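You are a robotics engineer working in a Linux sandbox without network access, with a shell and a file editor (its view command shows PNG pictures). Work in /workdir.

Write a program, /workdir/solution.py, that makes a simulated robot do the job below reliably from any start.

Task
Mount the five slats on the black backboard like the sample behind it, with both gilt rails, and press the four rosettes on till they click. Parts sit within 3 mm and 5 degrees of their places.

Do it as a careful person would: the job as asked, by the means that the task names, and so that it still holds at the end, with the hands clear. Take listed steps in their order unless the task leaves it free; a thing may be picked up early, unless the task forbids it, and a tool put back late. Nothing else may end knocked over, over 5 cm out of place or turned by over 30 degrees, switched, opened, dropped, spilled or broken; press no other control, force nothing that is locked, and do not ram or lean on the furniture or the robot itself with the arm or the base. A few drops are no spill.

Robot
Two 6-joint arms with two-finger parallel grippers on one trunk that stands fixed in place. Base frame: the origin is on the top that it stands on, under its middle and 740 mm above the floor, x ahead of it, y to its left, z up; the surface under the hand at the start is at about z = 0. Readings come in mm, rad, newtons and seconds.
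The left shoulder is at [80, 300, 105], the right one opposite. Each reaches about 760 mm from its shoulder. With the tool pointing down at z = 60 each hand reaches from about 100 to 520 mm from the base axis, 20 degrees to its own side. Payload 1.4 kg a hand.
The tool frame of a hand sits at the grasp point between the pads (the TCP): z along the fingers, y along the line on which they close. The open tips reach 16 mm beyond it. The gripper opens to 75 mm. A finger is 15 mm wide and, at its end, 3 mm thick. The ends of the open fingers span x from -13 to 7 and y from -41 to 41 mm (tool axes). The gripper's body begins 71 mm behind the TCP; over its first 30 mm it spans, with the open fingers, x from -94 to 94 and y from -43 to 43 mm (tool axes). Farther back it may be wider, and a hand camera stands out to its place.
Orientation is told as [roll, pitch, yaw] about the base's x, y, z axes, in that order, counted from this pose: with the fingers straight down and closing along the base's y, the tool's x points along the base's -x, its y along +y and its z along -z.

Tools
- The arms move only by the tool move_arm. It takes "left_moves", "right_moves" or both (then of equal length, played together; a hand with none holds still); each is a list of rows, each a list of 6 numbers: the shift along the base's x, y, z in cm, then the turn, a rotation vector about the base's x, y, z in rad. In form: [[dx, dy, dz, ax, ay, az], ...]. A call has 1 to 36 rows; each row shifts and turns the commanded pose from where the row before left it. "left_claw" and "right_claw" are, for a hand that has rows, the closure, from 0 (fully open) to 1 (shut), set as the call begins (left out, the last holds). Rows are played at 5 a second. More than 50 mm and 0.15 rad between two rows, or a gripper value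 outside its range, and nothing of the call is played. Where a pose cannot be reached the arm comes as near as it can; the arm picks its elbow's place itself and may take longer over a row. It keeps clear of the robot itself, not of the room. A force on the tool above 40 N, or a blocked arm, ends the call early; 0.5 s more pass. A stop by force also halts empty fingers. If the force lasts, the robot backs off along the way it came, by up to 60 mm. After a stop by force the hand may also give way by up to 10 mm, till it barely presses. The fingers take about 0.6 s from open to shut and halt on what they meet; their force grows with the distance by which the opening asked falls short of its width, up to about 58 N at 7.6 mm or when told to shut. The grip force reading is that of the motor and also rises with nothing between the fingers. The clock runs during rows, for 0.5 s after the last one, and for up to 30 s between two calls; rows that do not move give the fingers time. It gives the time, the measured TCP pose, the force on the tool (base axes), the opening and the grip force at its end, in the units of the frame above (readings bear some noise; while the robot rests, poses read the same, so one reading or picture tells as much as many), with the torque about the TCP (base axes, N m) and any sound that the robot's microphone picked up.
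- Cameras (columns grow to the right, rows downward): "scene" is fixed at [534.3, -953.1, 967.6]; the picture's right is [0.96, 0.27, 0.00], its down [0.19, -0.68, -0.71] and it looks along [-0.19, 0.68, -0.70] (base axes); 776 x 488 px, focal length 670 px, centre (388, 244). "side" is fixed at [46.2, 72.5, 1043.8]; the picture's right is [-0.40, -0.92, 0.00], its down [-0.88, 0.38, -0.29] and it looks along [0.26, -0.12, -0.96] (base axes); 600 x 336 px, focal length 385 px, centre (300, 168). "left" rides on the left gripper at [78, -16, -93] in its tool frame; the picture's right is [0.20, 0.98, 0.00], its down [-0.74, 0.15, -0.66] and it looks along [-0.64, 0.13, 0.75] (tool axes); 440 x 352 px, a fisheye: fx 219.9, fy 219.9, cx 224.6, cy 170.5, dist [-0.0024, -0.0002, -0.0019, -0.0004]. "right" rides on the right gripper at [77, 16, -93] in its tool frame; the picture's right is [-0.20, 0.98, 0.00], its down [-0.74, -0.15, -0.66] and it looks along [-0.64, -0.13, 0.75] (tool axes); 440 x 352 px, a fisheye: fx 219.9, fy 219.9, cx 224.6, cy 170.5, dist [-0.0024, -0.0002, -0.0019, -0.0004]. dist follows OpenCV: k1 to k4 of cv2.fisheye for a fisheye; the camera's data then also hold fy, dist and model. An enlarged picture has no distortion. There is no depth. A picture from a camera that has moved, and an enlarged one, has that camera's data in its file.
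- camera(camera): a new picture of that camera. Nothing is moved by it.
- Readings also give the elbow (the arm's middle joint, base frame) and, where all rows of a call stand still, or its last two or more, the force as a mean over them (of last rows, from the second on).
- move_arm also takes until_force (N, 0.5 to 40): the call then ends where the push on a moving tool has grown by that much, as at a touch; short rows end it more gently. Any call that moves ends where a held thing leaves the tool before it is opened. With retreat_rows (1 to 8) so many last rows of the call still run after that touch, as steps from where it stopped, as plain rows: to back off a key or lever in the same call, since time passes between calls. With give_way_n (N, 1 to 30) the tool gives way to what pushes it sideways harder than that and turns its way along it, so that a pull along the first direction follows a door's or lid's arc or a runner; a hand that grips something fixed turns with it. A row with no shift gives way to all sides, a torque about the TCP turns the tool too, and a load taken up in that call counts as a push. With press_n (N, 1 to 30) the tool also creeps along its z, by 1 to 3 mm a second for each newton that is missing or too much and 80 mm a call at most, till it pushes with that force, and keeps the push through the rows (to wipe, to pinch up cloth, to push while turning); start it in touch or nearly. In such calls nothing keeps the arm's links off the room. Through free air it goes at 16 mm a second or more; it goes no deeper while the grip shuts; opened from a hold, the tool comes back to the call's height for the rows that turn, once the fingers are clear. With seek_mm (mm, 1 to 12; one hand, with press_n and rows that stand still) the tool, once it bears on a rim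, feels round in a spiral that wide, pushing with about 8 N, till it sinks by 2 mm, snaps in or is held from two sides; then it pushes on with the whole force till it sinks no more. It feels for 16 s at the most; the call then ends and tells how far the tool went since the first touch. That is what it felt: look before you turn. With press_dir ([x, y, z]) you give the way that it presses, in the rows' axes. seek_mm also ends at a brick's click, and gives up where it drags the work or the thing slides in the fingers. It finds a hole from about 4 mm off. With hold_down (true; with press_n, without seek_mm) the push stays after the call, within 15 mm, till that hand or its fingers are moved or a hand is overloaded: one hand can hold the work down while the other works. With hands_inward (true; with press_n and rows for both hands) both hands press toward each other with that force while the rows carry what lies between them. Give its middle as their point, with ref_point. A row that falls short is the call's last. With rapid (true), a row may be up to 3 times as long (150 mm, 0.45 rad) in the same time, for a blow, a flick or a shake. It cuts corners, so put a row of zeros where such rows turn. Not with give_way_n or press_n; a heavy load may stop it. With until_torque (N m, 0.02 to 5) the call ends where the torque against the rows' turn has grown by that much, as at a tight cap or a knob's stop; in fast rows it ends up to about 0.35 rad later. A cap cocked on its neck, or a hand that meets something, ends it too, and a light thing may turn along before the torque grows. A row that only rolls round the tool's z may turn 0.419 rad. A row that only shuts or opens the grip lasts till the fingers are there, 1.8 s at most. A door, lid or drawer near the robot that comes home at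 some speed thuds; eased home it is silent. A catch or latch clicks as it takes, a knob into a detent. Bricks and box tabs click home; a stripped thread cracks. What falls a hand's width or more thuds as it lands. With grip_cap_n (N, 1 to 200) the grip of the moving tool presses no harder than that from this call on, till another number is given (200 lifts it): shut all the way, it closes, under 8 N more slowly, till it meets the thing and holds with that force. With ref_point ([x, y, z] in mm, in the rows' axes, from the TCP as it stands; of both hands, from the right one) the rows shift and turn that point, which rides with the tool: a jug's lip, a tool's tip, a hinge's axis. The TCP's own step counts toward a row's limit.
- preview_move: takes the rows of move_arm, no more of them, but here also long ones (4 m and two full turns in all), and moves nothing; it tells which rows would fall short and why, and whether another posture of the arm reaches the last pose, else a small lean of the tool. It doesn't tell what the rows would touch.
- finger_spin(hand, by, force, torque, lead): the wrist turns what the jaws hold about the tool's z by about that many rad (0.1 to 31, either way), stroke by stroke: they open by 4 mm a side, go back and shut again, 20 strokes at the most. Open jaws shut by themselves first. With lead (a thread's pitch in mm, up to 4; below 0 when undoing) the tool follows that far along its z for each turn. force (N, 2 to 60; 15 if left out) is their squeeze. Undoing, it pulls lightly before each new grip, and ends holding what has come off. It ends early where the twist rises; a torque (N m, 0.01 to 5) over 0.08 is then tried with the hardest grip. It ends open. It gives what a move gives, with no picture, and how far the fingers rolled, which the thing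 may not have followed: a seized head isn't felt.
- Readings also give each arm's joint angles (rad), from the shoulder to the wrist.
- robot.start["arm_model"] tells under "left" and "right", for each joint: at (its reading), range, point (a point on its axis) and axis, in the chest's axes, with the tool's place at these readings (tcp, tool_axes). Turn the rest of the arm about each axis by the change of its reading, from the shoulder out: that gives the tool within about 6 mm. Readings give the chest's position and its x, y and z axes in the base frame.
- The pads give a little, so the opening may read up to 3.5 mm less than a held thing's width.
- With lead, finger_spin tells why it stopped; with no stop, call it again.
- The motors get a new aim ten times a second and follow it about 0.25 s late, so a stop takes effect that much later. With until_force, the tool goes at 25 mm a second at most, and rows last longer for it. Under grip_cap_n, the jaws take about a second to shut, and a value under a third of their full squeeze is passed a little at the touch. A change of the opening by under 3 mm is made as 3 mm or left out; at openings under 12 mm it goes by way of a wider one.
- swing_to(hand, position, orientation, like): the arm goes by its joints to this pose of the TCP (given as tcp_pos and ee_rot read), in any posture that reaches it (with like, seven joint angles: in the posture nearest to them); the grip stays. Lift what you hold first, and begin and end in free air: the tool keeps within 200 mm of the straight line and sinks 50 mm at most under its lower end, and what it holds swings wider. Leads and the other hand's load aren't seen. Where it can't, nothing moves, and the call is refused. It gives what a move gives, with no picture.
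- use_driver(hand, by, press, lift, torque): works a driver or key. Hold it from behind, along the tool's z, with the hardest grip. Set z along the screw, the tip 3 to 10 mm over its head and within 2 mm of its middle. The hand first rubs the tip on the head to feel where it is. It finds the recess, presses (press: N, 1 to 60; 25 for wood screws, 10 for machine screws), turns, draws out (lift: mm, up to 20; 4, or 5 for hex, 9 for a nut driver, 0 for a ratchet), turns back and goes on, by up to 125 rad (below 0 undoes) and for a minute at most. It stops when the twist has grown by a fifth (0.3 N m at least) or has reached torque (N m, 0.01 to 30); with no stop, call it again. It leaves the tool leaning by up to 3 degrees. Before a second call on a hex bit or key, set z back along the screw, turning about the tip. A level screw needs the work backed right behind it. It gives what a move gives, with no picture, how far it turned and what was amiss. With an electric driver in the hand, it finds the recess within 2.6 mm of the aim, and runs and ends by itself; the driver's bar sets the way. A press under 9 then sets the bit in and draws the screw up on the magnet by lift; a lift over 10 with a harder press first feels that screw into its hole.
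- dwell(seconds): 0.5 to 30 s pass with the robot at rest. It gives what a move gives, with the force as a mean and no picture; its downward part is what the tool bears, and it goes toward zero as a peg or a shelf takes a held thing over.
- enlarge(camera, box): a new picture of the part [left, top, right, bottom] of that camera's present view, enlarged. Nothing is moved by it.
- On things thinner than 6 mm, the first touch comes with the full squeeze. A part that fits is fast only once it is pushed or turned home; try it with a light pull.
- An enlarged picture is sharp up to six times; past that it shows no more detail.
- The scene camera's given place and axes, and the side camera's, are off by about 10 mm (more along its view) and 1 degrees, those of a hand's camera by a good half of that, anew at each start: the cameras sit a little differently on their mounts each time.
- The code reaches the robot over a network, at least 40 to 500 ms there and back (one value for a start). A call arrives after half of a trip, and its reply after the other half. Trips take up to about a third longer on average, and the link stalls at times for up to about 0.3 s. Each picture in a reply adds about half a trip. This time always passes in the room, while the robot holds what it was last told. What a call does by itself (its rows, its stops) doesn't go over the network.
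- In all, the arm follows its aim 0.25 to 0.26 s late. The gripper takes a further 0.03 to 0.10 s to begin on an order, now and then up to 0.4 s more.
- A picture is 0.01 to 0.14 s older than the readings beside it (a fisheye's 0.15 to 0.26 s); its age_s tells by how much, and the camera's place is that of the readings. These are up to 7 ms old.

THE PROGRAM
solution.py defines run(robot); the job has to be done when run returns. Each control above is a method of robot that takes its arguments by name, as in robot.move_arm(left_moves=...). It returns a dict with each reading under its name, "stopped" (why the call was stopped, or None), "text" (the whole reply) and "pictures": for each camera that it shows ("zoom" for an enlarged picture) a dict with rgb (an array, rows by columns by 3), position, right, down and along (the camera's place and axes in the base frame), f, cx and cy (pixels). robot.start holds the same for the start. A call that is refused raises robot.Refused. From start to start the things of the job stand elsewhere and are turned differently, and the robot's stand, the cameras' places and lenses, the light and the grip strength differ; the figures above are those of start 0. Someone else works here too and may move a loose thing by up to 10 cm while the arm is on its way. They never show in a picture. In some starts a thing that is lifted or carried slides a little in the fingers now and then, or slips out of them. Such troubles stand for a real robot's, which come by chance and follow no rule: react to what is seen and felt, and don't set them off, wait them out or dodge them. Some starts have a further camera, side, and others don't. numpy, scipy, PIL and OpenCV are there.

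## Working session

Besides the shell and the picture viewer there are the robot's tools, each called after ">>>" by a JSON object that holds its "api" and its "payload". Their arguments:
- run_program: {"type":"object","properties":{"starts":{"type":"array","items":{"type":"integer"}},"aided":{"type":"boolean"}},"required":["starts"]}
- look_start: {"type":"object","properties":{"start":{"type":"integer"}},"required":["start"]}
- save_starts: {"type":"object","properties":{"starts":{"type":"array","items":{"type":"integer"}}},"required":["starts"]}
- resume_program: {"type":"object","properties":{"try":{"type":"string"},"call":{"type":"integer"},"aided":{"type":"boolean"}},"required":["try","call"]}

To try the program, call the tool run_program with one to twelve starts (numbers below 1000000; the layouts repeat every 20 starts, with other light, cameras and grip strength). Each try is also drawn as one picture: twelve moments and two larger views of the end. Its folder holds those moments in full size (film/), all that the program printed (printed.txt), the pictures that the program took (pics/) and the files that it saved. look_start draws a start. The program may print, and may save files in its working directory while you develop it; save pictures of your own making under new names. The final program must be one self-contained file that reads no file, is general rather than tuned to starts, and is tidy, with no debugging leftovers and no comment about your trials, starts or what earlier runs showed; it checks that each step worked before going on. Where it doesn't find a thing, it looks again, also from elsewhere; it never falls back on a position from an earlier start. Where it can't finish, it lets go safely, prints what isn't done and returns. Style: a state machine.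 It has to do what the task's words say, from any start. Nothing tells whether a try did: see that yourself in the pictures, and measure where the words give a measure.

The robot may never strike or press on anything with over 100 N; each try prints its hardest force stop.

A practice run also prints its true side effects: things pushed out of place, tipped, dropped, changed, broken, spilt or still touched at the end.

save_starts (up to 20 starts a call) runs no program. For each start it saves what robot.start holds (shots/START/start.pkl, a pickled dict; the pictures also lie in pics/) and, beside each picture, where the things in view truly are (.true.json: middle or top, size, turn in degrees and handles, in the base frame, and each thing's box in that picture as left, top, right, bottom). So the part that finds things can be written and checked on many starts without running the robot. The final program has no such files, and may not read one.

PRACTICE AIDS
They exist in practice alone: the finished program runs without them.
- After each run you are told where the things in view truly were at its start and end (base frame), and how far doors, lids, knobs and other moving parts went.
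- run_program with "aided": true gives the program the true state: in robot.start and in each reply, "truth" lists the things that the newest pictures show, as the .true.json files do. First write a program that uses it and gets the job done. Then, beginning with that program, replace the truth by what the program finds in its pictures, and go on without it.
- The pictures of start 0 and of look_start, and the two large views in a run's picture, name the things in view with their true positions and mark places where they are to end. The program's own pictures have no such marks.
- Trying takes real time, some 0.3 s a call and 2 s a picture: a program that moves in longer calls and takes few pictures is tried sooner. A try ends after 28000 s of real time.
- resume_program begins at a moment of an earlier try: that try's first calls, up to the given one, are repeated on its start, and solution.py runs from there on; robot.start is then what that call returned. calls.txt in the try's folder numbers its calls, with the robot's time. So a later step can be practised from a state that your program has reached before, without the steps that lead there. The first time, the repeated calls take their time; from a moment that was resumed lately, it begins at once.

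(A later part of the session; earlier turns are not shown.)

```bash
cd /workdir && cat src/a_geometry.py src/b_picture.py src/c_models.py
```

```text
"""Mounts five slats and two rails on the backboard like the sample, and presses four rosettes on.

The arms' own readings are too coarse for the pins, so every step is steered by the hand cameras:
each arm is first calibrated on the backboard's pins, and each part is measured where it lies, in
the fingers and on its seat. Lengths are in millimetres. The world frame lies on the table under
the middle of the pins, with x toward the sample and z up.
"""

import copy
import itertools
import re
from collections import Counter
from dataclasses import dataclass, field, replace
from enum import Enum, auto

import cv2
import numpy as np
from scipy.optimize import least_squares, linear_sum_assignment
from scipy.spatial import ConvexHull
from scipy.spatial.transform import Rotation

# ----------------------------------------------------------------------------
# Rigid poses (4 x 4 matrices) and convex bodies
# ----------------------------------------------------------------------------

UP = np.array([0.0, 0.0, 1.0])
TOOL_DOWN = np.diag([-1.0, 1.0, -1.0])
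inv = np.linalg.inv
norm = np.linalg.norm


def unit(vectors):
    return vectors / (norm(vectors, axis=-1, keepdims=True) + 1e-12)


def rotation(vector):
    return cv2.Rodrigues(np.array(vector, float))[0]


def rotation_vector(frame):
    return Rotation.from_matrix(frame[:3, :3]).as_rotvec()


def pose(place, axes=None):
    result = np.eye(4)
    result[:3, 3] = place
    if axes is not None:
        result[:3, :3] = axes
    return result


def flat_pose(x, y, z, yaw=0.0):
    return pose([x, y, z], rotation(yaw * UP))


def tool_pose(place, yaw=0.0, lean=0.0, roll=0.0):
    """Fingers down, facing along yaw, leaning forward by lean and sideways by roll."""
    return pose(place, Rotation.from_euler("xyz", [roll, -lean, yaw]).as_matrix() @ TOOL_DOWN)


def tool_angles(frame):
    """Yaw, lean and roll, as tool_pose takes them."""
    roll, pitch, yaw = Rotation.from_matrix(frame[:3, :3] @ TOOL_DOWN).as_euler("xyz")
    return np.array([yaw, -pitch, roll])


def apply(frame, points):
    return np.asarray(points, float) @ frame[:3, :3].T + frame[:3, 3]


def nudged(frame, twist):
    """The frame shifted and turned about its own origin, in its own axes."""
    return frame @ pose(twist[:3], rotation(twist[3:]))


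def twist_between(start, end):
    """The twist with which nudged(start, twist) is end."""
    step = inv(start) @ end
    return np.r_[step[:3, 3], rotation_vector(step)]


def raised(frame, height):
    return pose(height * UP) @ frame


def yaw_of(frame):
    return np.arctan2(frame[1, 0], frame[0, 0])


def tilt_of(frame):
    return np.arccos(np.clip(frame[2, 2], -1.0, 1.0))


def wrapped(angle):
    return (angle + np.pi) % (2 * np.pi) - np.pi


def grid(*axes):
    return np.array(list(itertools.product(*axes)), float)


def ring(radius, height, count=8):
    angle = np.arange(count) * 2 * np.pi / count
    return np.c_[radius * np.cos(angle), radius * np.sin(angle), np.full(count, height)]


class Solid:
    """A convex body: the hull of the given groups of corners."""

    def __init__(self, *corners):
        self.corners = np.vstack(corners)
        self.hull = ConvexHull(self.corners)
        self.planes = np.unique(self.hull.equations.round(4), axis=0)

    def skin(self, spacing=6.0):
        """Points along the body's edges."""
        edges = {tuple(sorted(pair)) for face in self.hull.simplices for pair in itertools.combinations(face, 2)}
        ends = self.corners[np.array(list(edges))]
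        points = np.vstack([np.linspace(a, b, int(norm(b - a) / spacing) + 2) for a, b in ends])
        return np.unique(points.round(1), axis=0)

    def distance(self, points):
        """How far outside the points lie, at the least; negative inside."""
        return (points @ self.planes[:, :3].T + self.planes[:, 3]).max(axis=1)

    def hides(self, eye, points, margin):
        """Which of the points the body, grown by margin, hides from the eye."""
        start = self.planes[:, :3] @ eye + self.planes[:, 3] - margin
        slope = (points - eye) @ self.planes[:, :3].T
        crossing = -start / np.where(np.abs(slope) < 1e-9, 1e-9, slope)
        enters = np.where(slope < 0, crossing, 0.0).max(axis=1)
        leaves = np.where(slope >= 0, crossing, 1.0).min(axis=1)
        return enters < leaves


# ----------------------------------------------------------------------------
# Pictures, and fitting outlines to their edges
# ----------------------------------------------------------------------------

TOO_DARK = 22.0
# From this much green on, a colour may be that of a light mirrored in the part.
GLARE = 200.0


class Picture:
    """One picture with its lens. Points are given in the camera's own axes."""

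    def __init__(self, data, gains=1.0):
        self.rgb = (np.asarray(data["rgb"]) * gains).astype(np.float32)
        self.focal = np.array([data["f"], data.get("fy", data["f"])], float)
        self.centre = np.array([data["cx"], data["cy"]], float) - 0.5
        self.fisheye = data.get("dist")
        axes = np.array([data["right"], data["down"], data["along"]], float).T
        self.told_pose = pose(data["position"], Rotation.from_matrix(axes).as_matrix())
        self.size = np.array(self.rgb.shape[1::-1])
        self.smooth = cv2.GaussianBlur(self.rgb, (0, 0), 0.6 if self.fisheye is not None else 0.9)
        lit = (self.rgb.max(axis=2) > 3).astype(np.uint8)
        self.lit = cv2.erode(cv2.dilate(lit, np.ones((7, 7))), np.ones((15, 15))) > 0

    def with_colours(self, smooth):
        picture = copy.copy(self)
        picture.smooth = smooth.astype(np.float32)
        return picture

    def project(self, points):
        if self.fisheye is None:
            return self.centre + self.focal * points[..., :2] / np.maximum(points[..., 2:], 1e-3)
        radius = norm(points[..., :2], axis=-1, keepdims=True) + 1e-9
        angle = np.arctan2(radius, points[..., 2:])
        bent = angle * (1 + sum(k * angle ** (2 * n + 2) for n, k in enumerate(self.fisheye)))
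        bent = np.where(angle < 1.4, bent, 10.0)
        return self.centre + self.focal * bent * points[..., :2] / radius

    def rays(self, pixels):
        plane = (np.asarray(pixels, float) - self.centre) / self.focal
        if self.fisheye is None:
            return unit(np.c_[plane, np.ones(len(plane))])
        bent = angle = norm(plane, axis=1) + 1e-9
        for _ in range(4):
            angle = bent / (1 + sum(k * angle ** (2 * n + 2) for n, k in enumerate(self.fisheye)))
        return np.c_[plane * (np.sin(angle) / bent)[:, None], np.cos(angle)]

    def shows(self, pixels, border=3):
        inside = ((pixels >= border) & (pixels <= self.size - 1 - border)).all(axis=-1)
        spot = np.clip(pixels, 0, self.size - 1).astype(int)
        return inside & self.lit[spot[..., 1], spot[..., 0]]

    def colours(self, pixels):
        """Colours at a two-dimensional array of pixel places."""
        return cv2.remap(self.smooth, pixels.astype(np.float32), None, cv2.INTER_LINEAR,
                         borderMode=cv2.BORDER_REPLICATE)


@dataclass
class Outline:
    """Points on a body's edges. Seen from the eye, the edge runs counterclockwise round the
    side on which the channel, a mix of red, green, blue and perhaps gildedness, is the higher."""

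    points: np.ndarray
    tangents: np.ndarray
    channels: np.ndarray
    weights: np.ndarray

    @staticmethod
    def of(points, tangents, channel, weight=1.0):
        count = len(points)
        return Outline(np.asarray(points, float), np.broadcast_to(tangents, (count, 3)),
                       np.broadcast_to(np.r_[channel, 0][:4], (count, 4)), np.full(count, weight))

    @staticmethod
    def joined(outlines):
        return Outline(*(np.concatenate(column) for column in zip(*(vars(o).values() for o in outlines))))

    def only(self, chosen):
        return Outline(*(column[chosen] for column in vars(self).values()))

    def moved(self, frame):
        return Outline(apply(frame, self.points), self.tangents @ frame[:3, :3].T, self.channels, self.weights)


def line_outline(start, end, count, channel, weight=1.0):
    start, end = np.array(start, float), np.array(end, float)
    share = (np.arange(count)[:, None] + 0.5) / count
    return Outline.of(start + share * (end - start), unit(end - start), channel, weight)


def arc_outline(centre, radius, first, last, count, channel, weight=1.0):
    angle = first + (np.arange(count) + 0.5) / count * (last - first)
    spoke = np.c_[np.cos(angle), np.sin(angle), np.zeros(count)]
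    return Outline.of(centre + radius * spoke, np.sign(last - first) * np.cross(UP, spoke), channel, weight)


def turned_outline(foot, profile, eye, count, channel, weight=1.0):
    """Silhouette of an upright turned shape; profile lists (radius, height)."""
    radius, height = np.array(profile, float).T
    sight = unit(foot + UP * height.mean() - eye)
    across = unit(np.cross(sight, UP) + 1e-9)
    angle = (np.arange(count)[:, None] + 0.5) / count * 2 * np.pi
    normal = np.cos(angle) * across + np.sin(angle) * np.cross(sight, across)
    level = (np.outer(norm(normal[:, :2], axis=1), radius) + np.outer(normal[:, 2], height)).argmax(axis=1)
    points = foot + unit(normal * [1, 1, 0]) * radius[level, None] + np.outer(height[level], UP)
    widest = height[radius == radius.max()]
    for side, rise in itertools.product((1, -1), np.arange(widest.min() + 2, widest.max(), 3.0)):
        points = np.vstack([points, foot + side * radius.max() * across + rise * UP])
        normal = np.vstack([normal, side * across])
    return Outline.of(points, np.cross(normal, sight), channel, weight)


@dataclass
class Fit:
    """A body's pose in a camera's axes, and how well the picture bears it out."""

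    pose: np.ndarray
    support: float
    count: int


def gildedness(colours):
    """A measure that is the same for shaded, lit and glaring gold, and zero for other colours."""
    red, green, blue = np.moveaxis(colours, -1, 0)
    gold = np.min([green - 1.3 * blue, 2 * green - 1.1 * red, 2 * red - 1.8 * green], axis=0)
    return np.clip(np.maximum(gold, green - GLARE), 0, 25)


def edge_normals(picture, outline):
    along = unit(picture.project(outline.points + 0.05 * outline.tangents) - picture.project(outline.points))
    return np.c_[-along[:, 1], along[:, 0]]


def find_edges(picture, outline, reach):
    """Looks for the outline's edges within reach (pixels) across it.
    Gives its normals, the edge pixels, which were found and which were in view."""
    pixels, normals = picture.project(outline.points), edge_normals(picture, outline)
    along = np.c_[normals[:, 1], -normals[:, 0]]
    steps = np.arange(-round(2 * reach) - 4, round(2 * reach) + 5) * 0.5
    track = pixels[:, None] + steps[None, :, None] * normals[:, None]
    colours = sum(picture.colours(track + s * along[:, None]) for s in (-0.7, 0.7)) / 2
    gilded = gildedness(colours)
    level = np.einsum("nsc,nc->ns", np.dstack([colours, gilded]), outline.channels)
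    fall, steps = level[:, :-4] - level[:, 4:], steps[2:-2]
    peak = np.zeros(fall.shape, bool)
    peak[:, 1:-1] = (fall[:, 1:-1] >= fall[:, :-2]) & (fall[:, 1:-1] > fall[:, 2:])
    best = (fall * peak * np.exp(-0.5 * (steps / reach) ** 2)).argmax(axis=1)
    rows = np.arange(len(best))
    strength = fall[rows, best] * peak[rows, best]
    mass = np.clip(fall - 0.65 * strength[:, None], 0, None) * (np.abs(steps - steps[best, None]) < 1.6)
    offset = (mass * steps).sum(axis=1) / (mass.sum(axis=1) + 1e-9)
    gold_on_gold = (outline.channels[:, 3] > 0) & (gilded[:, -4:].mean(axis=1) > 12)
    in_view = picture.shows(pixels) & (outline.points[:, 2] > 5) & (colours.max(axis=(1, 2)) > TOO_DARK) & ~gold_on_gold
    return normals, pixels + offset[:, None] * normals, in_view & (strength > 3.0), in_view


def fit_outline(pictures, outline_for, guess, spread, slack=(5.0, 3.0, 1.5, 0.8), anchor=None):
    """Fits a body's pose in the axes of the camera that took the pictures.

    outline_for(pose) gives the body's visible outline in its own frame. spread is the
    doubt in the anchor (the guess, unless given) along and about the body's axes.
    slack lists, round by round, how many millimetres the edges are looked for."""
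    current, anchor = guess, guess if anchor is None else anchor
    prior = np.diag(np.asarray(spread, float) ** -2)
    for millimetres in slack:
        outline = outline_for(current)
        if len(outline.points) < 6:
            return Fit(current, 0.0, 0)
        placed, matches, shown = outline.moved(current), [], []
        for picture in pictures:
            scale = picture.focal[0] / np.median(norm(placed.points, axis=1))
            reach = float(np.clip(millimetres * scale, 2.0, 30.0))
            normals, edges, found, in_view = find_edges(picture, placed, reach)
            grain = max(1.0, 0.2 * scale)
            matches.append((picture, outline.only(found), normals[found], edges[found], reach, grain))
            shown.append(max(in_view.sum(), 1))
        for tightness in (0.6, 0.35, 0.2):
            information, pull, hits = prior.copy(), prior @ twist_between(current, anchor), []
            for picture, part, normals, edges, reach, grain in matches:
                points = apply(current, part.points)
                pixels = picture.project(points)
                slope = np.stack([((picture.project(points + 0.01 * axis) - pixels) * normals).sum(axis=1) * 100
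                                  for axis in current[:3, :3].T], axis=1)
                jacobian = np.c_[slope, np.cross(part.points, slope)]
                miss = ((edges - pixels) * normals).sum(axis=1)
                weight = part.weights / (1 + (miss / max(0.6 * grain, tightness * reach)) ** 2) ** 2
                weight /= max(grain, reach / 4) ** 2
                information += jacobian.T @ (weight[:, None] * jacobian)
                pull += jacobian.T @ (weight * miss)
                hits.append((np.abs(miss) < max(1.0, 0.4 * reach)).sum())
            current = nudged(current, np.linalg.solve(information, pull))
    return Fit(current, np.average(np.divide(hits, shown), weights=np.minimum(shown, 25)), sum(hits))


# ----------------------------------------------------------------------------
# Colours and shapes of the parts, the backboard, the sample and the hand
# ----------------------------------------------------------------------------

WARM = np.array([1.0, 0.0, -0.9])
RUDDY = np.array([1.0, -1.35, 0.0])
BRIGHT = np.array([0.4, 0.4, 0.2])
SUNLIT = np.array([0.8, 0.3, -0.4])
GILT = np.r_[0.15 * WARM, 1.0]
WARM_GREY = np.array([1.06, 1.0, 0.96])

# Hue and its tolerance in degrees, and the saturation from which on a colour counts.
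PAINTS = {"red": (5, 10, 0.48), "orange": (22, 6, 0.55), "gold": (36, 9, 0.47),
          "green": (120, 35, 0.25), "blue": (216, 20, 0.3), "purple": (288, 40, 0.19)}

BOARD_FACE = 20.0
THICKNESS = 12.0
HOLE_RADIUS = 3.65


def paint_share(colours, paint):
    """How well each of a two-dimensional array of colours matches a paint, from 0 to 1."""
    hue, saturation, value = np.moveaxis(cv2.cvtColor(colours.astype(np.float32), cv2.COLOR_RGB2HSV), -1, 0)
    middle, tolerance, least = PAINTS[paint]
    off = ((hue - middle + 180) % 360 - 180) / tolerance
    return np.exp(-off ** 4) * np.clip((saturation - least) / 0.08 + 0.5, 0, 1) * np.clip(value / 12 - 1, 0, 1)


@dataclass
class Patch:
    """A rounded rectangle of paint along a part's middle line."""

    paint: str
    start: float
    end: float
    width: float
    rounding: float = 0.0
    weight: float = 1.0

    def distance(self, points):
        corner = np.array([self.end - self.start, self.width]) / 2 - self.rounding
        beyond = np.abs(points[..., :2] - [(self.start + self.end) / 2, 0]) - corner
        return norm(np.maximum(beyond, 0), axis=-1) + np.minimum(beyond.max(axis=-1), 0) - self.rounding


@dataclass(eq=False)
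class Grasp:
    """The tool's pose in a part's frame, how awkward it is, and whether it will do for mounting the part."""

    pose: np.ndarray
    cost: float
    mounts: bool

    @staticmethod
    def at(place, yaw, lean, roll=0.0, cost=0.0, mounts=True):
        """A grasp with the middle of the pads' ends on the place; the angles are in degrees."""
        tool = tool_pose(place, *np.radians([yaw, lean, roll])) @ pose(-Gripper.pad)
        return Grasp(tool, cost + abs(lean) / 10 + abs(roll) / 4, mounts and abs(lean) <= 20)


class Gripper:
    """The hand's shape in the tool frame."""

    full_opening = 75.0
    pad = np.array([-1.0, 0.0, 11.0])
    # A finger's sections: z, far x, near x and thickness.
    sections = [(16.0, -5.3, 4.5, 2.7), (10.0, -13.0, 4.5, 3.8), (-11.0, -31.5, 4.5, 7.6),
                (-30.0, -48.0, 4.5, 15.6), (-45.0, -73.0, 4.5, 22.0), (-60.0, -90.0, 8.0, 23.0)]
    body = Solid(grid([-94, 8], [-43, 43], [-90, -60]), grid([-94, -60], [-17, 17], [-110]))
    roll_axis = np.array([-44.5, 0.0, 0.0])
    wrist = Solid(ring(32, -90) + roll_axis, ring(42, -270) + roll_axis)

    @classmethod
    def fingers(cls, opening, first=0, last=6):
        return [Solid(*(grid([far, near], side * (opening / 2 + np.array([0, thick])), [z])
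                        for z, far, near, thick in cls.sections[first:last])) for side in (1, -1)]

    @classmethod
    def motor(cls, roll):
        """The wrist's motor, which does not roll with the hand."""
        return Solid(grid([-99, 30], [-30, 30], [-196, -138]) @ rotation(-roll * UP) + cls.roll_axis)

    @classmethod
    def outline(cls, opening):
        outlines = []
        for side in (1, -1):
            outer = [[near, side * (opening / 2 + thick), z] for z, _, near, thick in cls.sections[:5]]
            inner = [[far, side * (opening / 2 + max(-z, 0) / 16), z] for z, far, _, _ in cls.sections[:4]]
            corners = np.array((inner[::-1] + outer)[::-side])
            outlines += [line_outline(a, b, int(norm(b - a) / 2.5), -BRIGHT) for a, b in zip(corners, corners[1:])]
        return Outline.joined(outlines)


class Shape:
    """What the kinds of parts have in common."""

    height = THICKNESS
    paint_height = 7.0
    least_support = 0.6
    doubt_in_fingers = (4, 2, 2.5, 0.04, 0.06, 0.05)
    # How far it sinks onto its pins, and whether it has to be pressed on.
    plunge = 9.0
    pressed = False
    # The spots that deserve an enlarged picture, and the turns after which it looks the same.
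    details = []
    turns = [np.eye(4)]
    on_side = False

    def ways_up(self):
        """This shape, and the one that the part has once it has tipped over."""
        return [self]

    def fits(self, opening):
        """Whether fingers that have shut to this opening may be holding the part."""
        return -3.8 < opening - self.width < 2.0

    def mounts_from(self, frame):
        return True


class Slat(Shape):
    """Frame: underneath, midway between the holes, x toward the gilt head."""

    layer = 1
    width = 40.0
    paint_height = THICKNESS
    foot = -72.5
    hem = 52.5
    holes = grid([-47.5, 47.5], [0], [0])
    yaws = np.radians(np.arange(0, 360, 6))
    # Lanes between the pins, and crosswise in front of the board, where a slat changes ends.
    stops = ([flat_pose(0, y, BOARD_FACE) for y in (27, -27, 81, -81)]
             + [flat_pose(-128, y, 0, yaw) for y in (40, -40) for yaw in (np.pi / 2, -np.pi / 2)])
    lengths = {"red": 186.0, "blue": 197.0, "purple": 206.0, "green": 197.0, "orange": 186.0}
    channels = {"red": RUDDY, "blue": (-1.0, 0.0, 1.0), "purple": (1.0, -2.0, 1.0),
                "green": (-1.0, 1.5, -0.5), "orange": RUDDY}
    grasps = [Grasp.at([x, 0, 7.5], yaw, lean, cost=abs(x - 12) / 10, mounts=lean >= -10)
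              for x, yaw, lean in grid([12, -10, 30, 45, 60, 80], [0, 180], [0, 10, 20, -10, -20])]

    def __init__(self, colour):
        self.name = f"{colour} slat"
        head, half, robe = self.foot + self.lengths[colour], self.width / 2, np.array(self.channels[colour])
        neck = head - half
        self.patches = [Patch(colour, self.foot, self.hem, self.width, weight=0.7),
                        Patch("gold", self.hem, head, self.width, rounding=10.0, weight=0.3)]
        self.robe = Outline.joined([
            line_outline([self.foot + 2, -half, 0], [self.hem - 2, -half, 0], 26, robe, 0.5),
            line_outline([self.hem - 2, half, 0], [self.foot + 2, half, 0], 26, robe, 0.5),
            line_outline([self.foot, half - 2, 0], [self.foot, 2 - half, 0], 10, robe, 0.7),
            line_outline([self.hem, 6, 0], [self.hem, half - 2, 0], 5, [0, -1, 0]),
            line_outline([self.hem, 2 - half, 0], [self.hem, -6, 0], 5, [0, -1, 0]),
            arc_outline(self.holes[0], HOLE_RADIUS, 2 * np.pi, 0, 14, robe),
            arc_outline(self.holes[1], HOLE_RADIUS, 1.8 * np.pi, 0.2 * np.pi, 12, robe)])
        self.head = Outline.joined([
            line_outline([self.hem + 3, -half, 0], [neck, -half, 0], 5, WARM, 0.3),
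            line_outline([neck, half, 0], [self.hem + 3, half, 0], 5, WARM, 0.3),
            arc_outline([neck, 0, 0], half, -np.pi / 2, np.pi / 2, 14, WARM, 0.5)])
        plan = np.vstack([ring(half, 0) + [neck, 0, 0], grid([self.foot], [-half, half], [0])])
        self.solid = Solid(plan, plan + self.height * UP)

    def outline(self, eye):
        side_shows = (np.cross(self.head.tangents, UP) * (eye - self.head.points)).sum(axis=1) > 0
        return Outline.joined([self.robe, self.head.only(~side_shows)]).moved(pose(self.height * UP))


class Rail(Shape):
    """Frame: underneath, midway between the holes, x along the rail."""

    name = "gilt rail"
    layer = 2
    length = 320.0
    width = 16.0
    # Only one end shows while it is held, which tells little of its height and slant.
    doubt_in_fingers = (4, 2, 0.3, 0.002, 0.002, 0.05)
    holes = grid([-148, 148], [0], [0])
    plunge = 21.0
    details = [ring(14, THICKNESS) + hole for hole in holes]
    turns = [flat_pose(0, 0, 0, yaw) for yaw in (0, np.pi)]
    stops = ([flat_pose(x, y, 0, np.pi / 2) for x, y in ((190, 120), (190, -120), (-120, 0))]
             + [flat_pose(x, y, 0) for x, y in grid([-10, 40], [250, -250])])
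    yaws = np.radians(np.arange(0, 180, 3))
    patches = [Patch("gold", -length / 2, length / 2, width)]
    solid = Solid(grid([-length / 2, length / 2], [-width / 2, width / 2], [0, THICKNESS]))
    # The camera sees the nearer hole only from a grasp close to it.
    grasps = [Grasp.at([-end * x, 0, 8.0], 90 - 90 * end, lean, cost=abs(x - 80) / 10, mounts=60 < x < 100)
              for x, end, lean in grid([80, 68, 95, 40, 0, 120, 140], [1, -1], [0, 10, 20, 30])]

    def ways_up(self):
        return [self, TippedRail()]

    def mounts_from(self, frame):
        """Its slant in the fingers is known well enough only if it was taken from the flat table."""
        return frame[2, 3] == 0.0

    def rim(self, hole):
        return arc_outline(hole + self.height * UP, HOLE_RADIUS, 2 * np.pi, 0, 14, SUNLIT, 0.3)

    def outline(self, eye):
        half, top = np.array([self.length, self.width, self.height]) / 2, self.height * UP
        faces = np.vstack([np.eye(3), -np.eye(3)])
        shows = faces @ (eye - top / 2) > np.tile(half, 2)
        outlines = [self.rim(hole) for hole in self.holes if not self.on_side]
        for front, back in itertools.product(faces[shows], faces[~shows]):
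            middle, along = top / 2 + (front + back) * half, np.cross(front, back) * half
            if along[0] or norm(np.cross(unit(along), unit(eye - middle))) > 0.8:
                outlines.append(line_outline(middle - along, middle + along, 70 if along[0] else 6, GILT, 0.5))
        return Outline.joined(outlines)


class TippedRail(Rail):
    """A rail on its narrow side. It is taken by its upper half and stood on an edge, from which it falls flat."""

    on_side = True
    width, height = Rail.height, Rail.width
    least_support = 0.8
    turns = [turn @ pose(11.0 * UP, rotation([roll, 0, 0])) @ pose(-Rail.width / 2 * UP)
             for turn, roll in itertools.product(Rail.turns, np.radians([52, -52]))]
    solid = Solid(grid([-Rail.length / 2, Rail.length / 2], [-width / 2, width / 2], [0, height]))
    grasps = [Grasp.at([-end * x, 0, 13.0], 90 - 90 * end, lean, cost=abs(x - 60) / 10, mounts=False)
              for x, end, lean in grid([60, 30, 90, 120], [1, -1], [0, 15, 30])]

    def ways_up(self):
        return [self, Rail()]


class Rosette(Shape):
    """Frame: underneath its middle, x toward one of its twelve ribs."""

    name = "rosette"
    layer = 3
    width = 24.0
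    height = 16.5
    least_support = 0.5
    pressed = True
    details = [np.vstack([ring(13, 0), ring(13, 10)])]
    holes = np.zeros((1, 3))
    turns = [flat_pose(0, 0, 0, yaw) for yaw in np.radians(np.arange(0, 360, 15))]
    yaws = (0.0,)
    stops = [flat_pose(x, y, 0) for x, y in ((110, 235), (110, -235), (170, 260), (170, -260), (195, 0))]
    patches = [Patch("red", -11.5, 11.5, 23.0, rounding=11.5, weight=1.0)]
    profile = np.array([(12.9, 0.0), (12.9, 2.8), (12.9, 5.6), (12.9, 8.3), (11.2, 10.5), (7.8, 13.1),
                        (5.2, 13.2), (3.4, 15.9), (1.0, height)])
    solid = Solid(ring(12.0, 0.0, 12), ring(12.0, 9.0, 12), ring(4.5, height, 12))
    # The steep and the rolled grasps get at a rosette that lies against the sample's stand.
    attitudes = np.vstack([grid([0, 10, 20, 30, 37, -10, -20], [0]), grid([44, 48], [0, 10, -10])])
    grasps = [Grasp.at(rotation(np.radians(yaw) * UP) @ [-lean / 18, 0, 8.3 + abs(lean) / 50], yaw, lean, roll)
              for yaw, (lean, roll) in itertools.product(range(0, 360, 15), attitudes)]

    def __init__(self):
        level = np.arange(0, len(self.profile) - 0.9, 0.125)
        radius, height = (np.interp(level, range(len(self.profile)), column) for column in self.profile.T)
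        spokes = ring(1.0, 0.0, 240)
        ribbed = spokes * (0.91 + 0.09 * np.abs(np.arange(240) % 20 / 10 - 1) ** 1.4)[:, None]
        self.surface = (radius[:, None, None] * ribbed + height[:, None, None] * UP).reshape(-1, 3)

    def outline(self, eye, count=120):
        """The silhouette: the outermost surface point in each direction round the line of sight."""
        sight = unit(UP * self.height / 2 - eye)
        across = unit(np.cross(sight, UP) + 1e-9)
        along = np.cross(across, sight)
        offsets = self.surface - eye
        flat = (offsets @ across + 1j * (offsets @ along)) / (offsets @ sight)
        sector = np.round(np.angle(flat) / (2 * np.pi) * count).astype(int) % count
        order = np.lexsort((np.abs(flat), sector))
        rim = order[np.r_[np.diff(sector[order]) > 0, True]]
        way = np.roll(flat[rim], -1) - np.roll(flat[rim], 1)
        return Outline.of(self.surface[rim], unit(np.outer(way.real, across) + np.outer(way.imag, along)), RUDDY, 0.5)


class Backboard:
    """The backboard with its pins and posts, in the world frame."""

    face = BOARD_FACE
    pin_height = 9.0
    post_height = 33.0
    rows = (-47.5, 47.5)
    columns = (108.0, 54.0, 0.0, -54.0, -108.0)
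    pins = grid(rows, columns, [face])
    posts = grid(rows, [148.0, -148.0], [face])
    slab = Solid(grid([-82, 149], [-165, 165], [2, face]))
    brackets = [Solid(grid(xs, ys, [0, 18]))
                for xs, ys in itertools.product([(-97, -47), (114, 164)], [(130, 179.5), (-130, -179.5)])]
    pin = Solid(ring(3.0, 0.0, 4), ring(3.0, pin_height, 4))
    post = Solid(ring(3.0, 0.0, 4), ring(3.0, post_height, 4))
    collar = Solid(ring(9.0, 0.0), ring(9.0, THICKNESS))
    studs = np.vstack([pins + UP * pin_height / 2, posts + UP * (THICKNESS + post_height) / 2])

    @classmethod
    def solids(cls):
        return ([(solid, np.eye(4)) for solid in [cls.slab] + cls.brackets] + [(cls.pin, pose(foot)) for foot in cls.pins]
                + [(solid, pose(foot)) for foot in cls.posts for solid in (cls.post, cls.collar)])

    @classmethod
    def outline(cls, eye):
        pin = [(2.9, 0.0), (2.9, cls.pin_height - 2.5), (1.8, cls.pin_height)]
        post = [(2.9, THICKNESS), (2.9, cls.post_height - 2.5), (1.8, cls.post_height)]
        return Outline.joined([turned_outline(foot, pin, eye, 14, WARM) for foot in cls.pins]
                              + [turned_outline(foot, post, eye, 10, WARM, 0.6) for foot in cls.posts])

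    @classmethod
    def slat_seats(cls):
        return [flat_pose(0, y, cls.face) for y in cls.columns]

    @classmethod
    def rail_seats(cls):
        return [flat_pose(x, 0, cls.face + THICKNESS, np.pi / 2) for x in cls.rows]

    @classmethod
    def rosette_seats(cls):
        return [pose(foot + 2 * THICKNESS * UP) for foot in cls.posts]


class Sample:
    """The finished piece on its stand. Frame: on the table under the middle of the stand's front."""

    # The sample's own backboard frame, and roughly where the stand is looked for.
    board = pose([69.5, 0.0, 116.0], rotation([0, -np.radians(65), 0])) @ pose(-Backboard.face * UP)
    behind_board = pose([243.0, 0.0, 0.0])
    stand = Solid(grid([0, 169], [-180, 180], [0, 30]))
    panel = Solid(apply(board, Backboard.slab.corners))
    slats = Solid(apply(board, grid([-73, 134], [-128, 128], [Backboard.face, Backboard.face + THICKNESS])))
    prop = Solid(grid([45, 155], [-125, 125], [30]), grid([155], [-125, 125], [240]))
    wall = Solid(grid([202, 230], [-600, 600], [0, 400]))
    solids = (stand, panel, slats, prop, wall)
```

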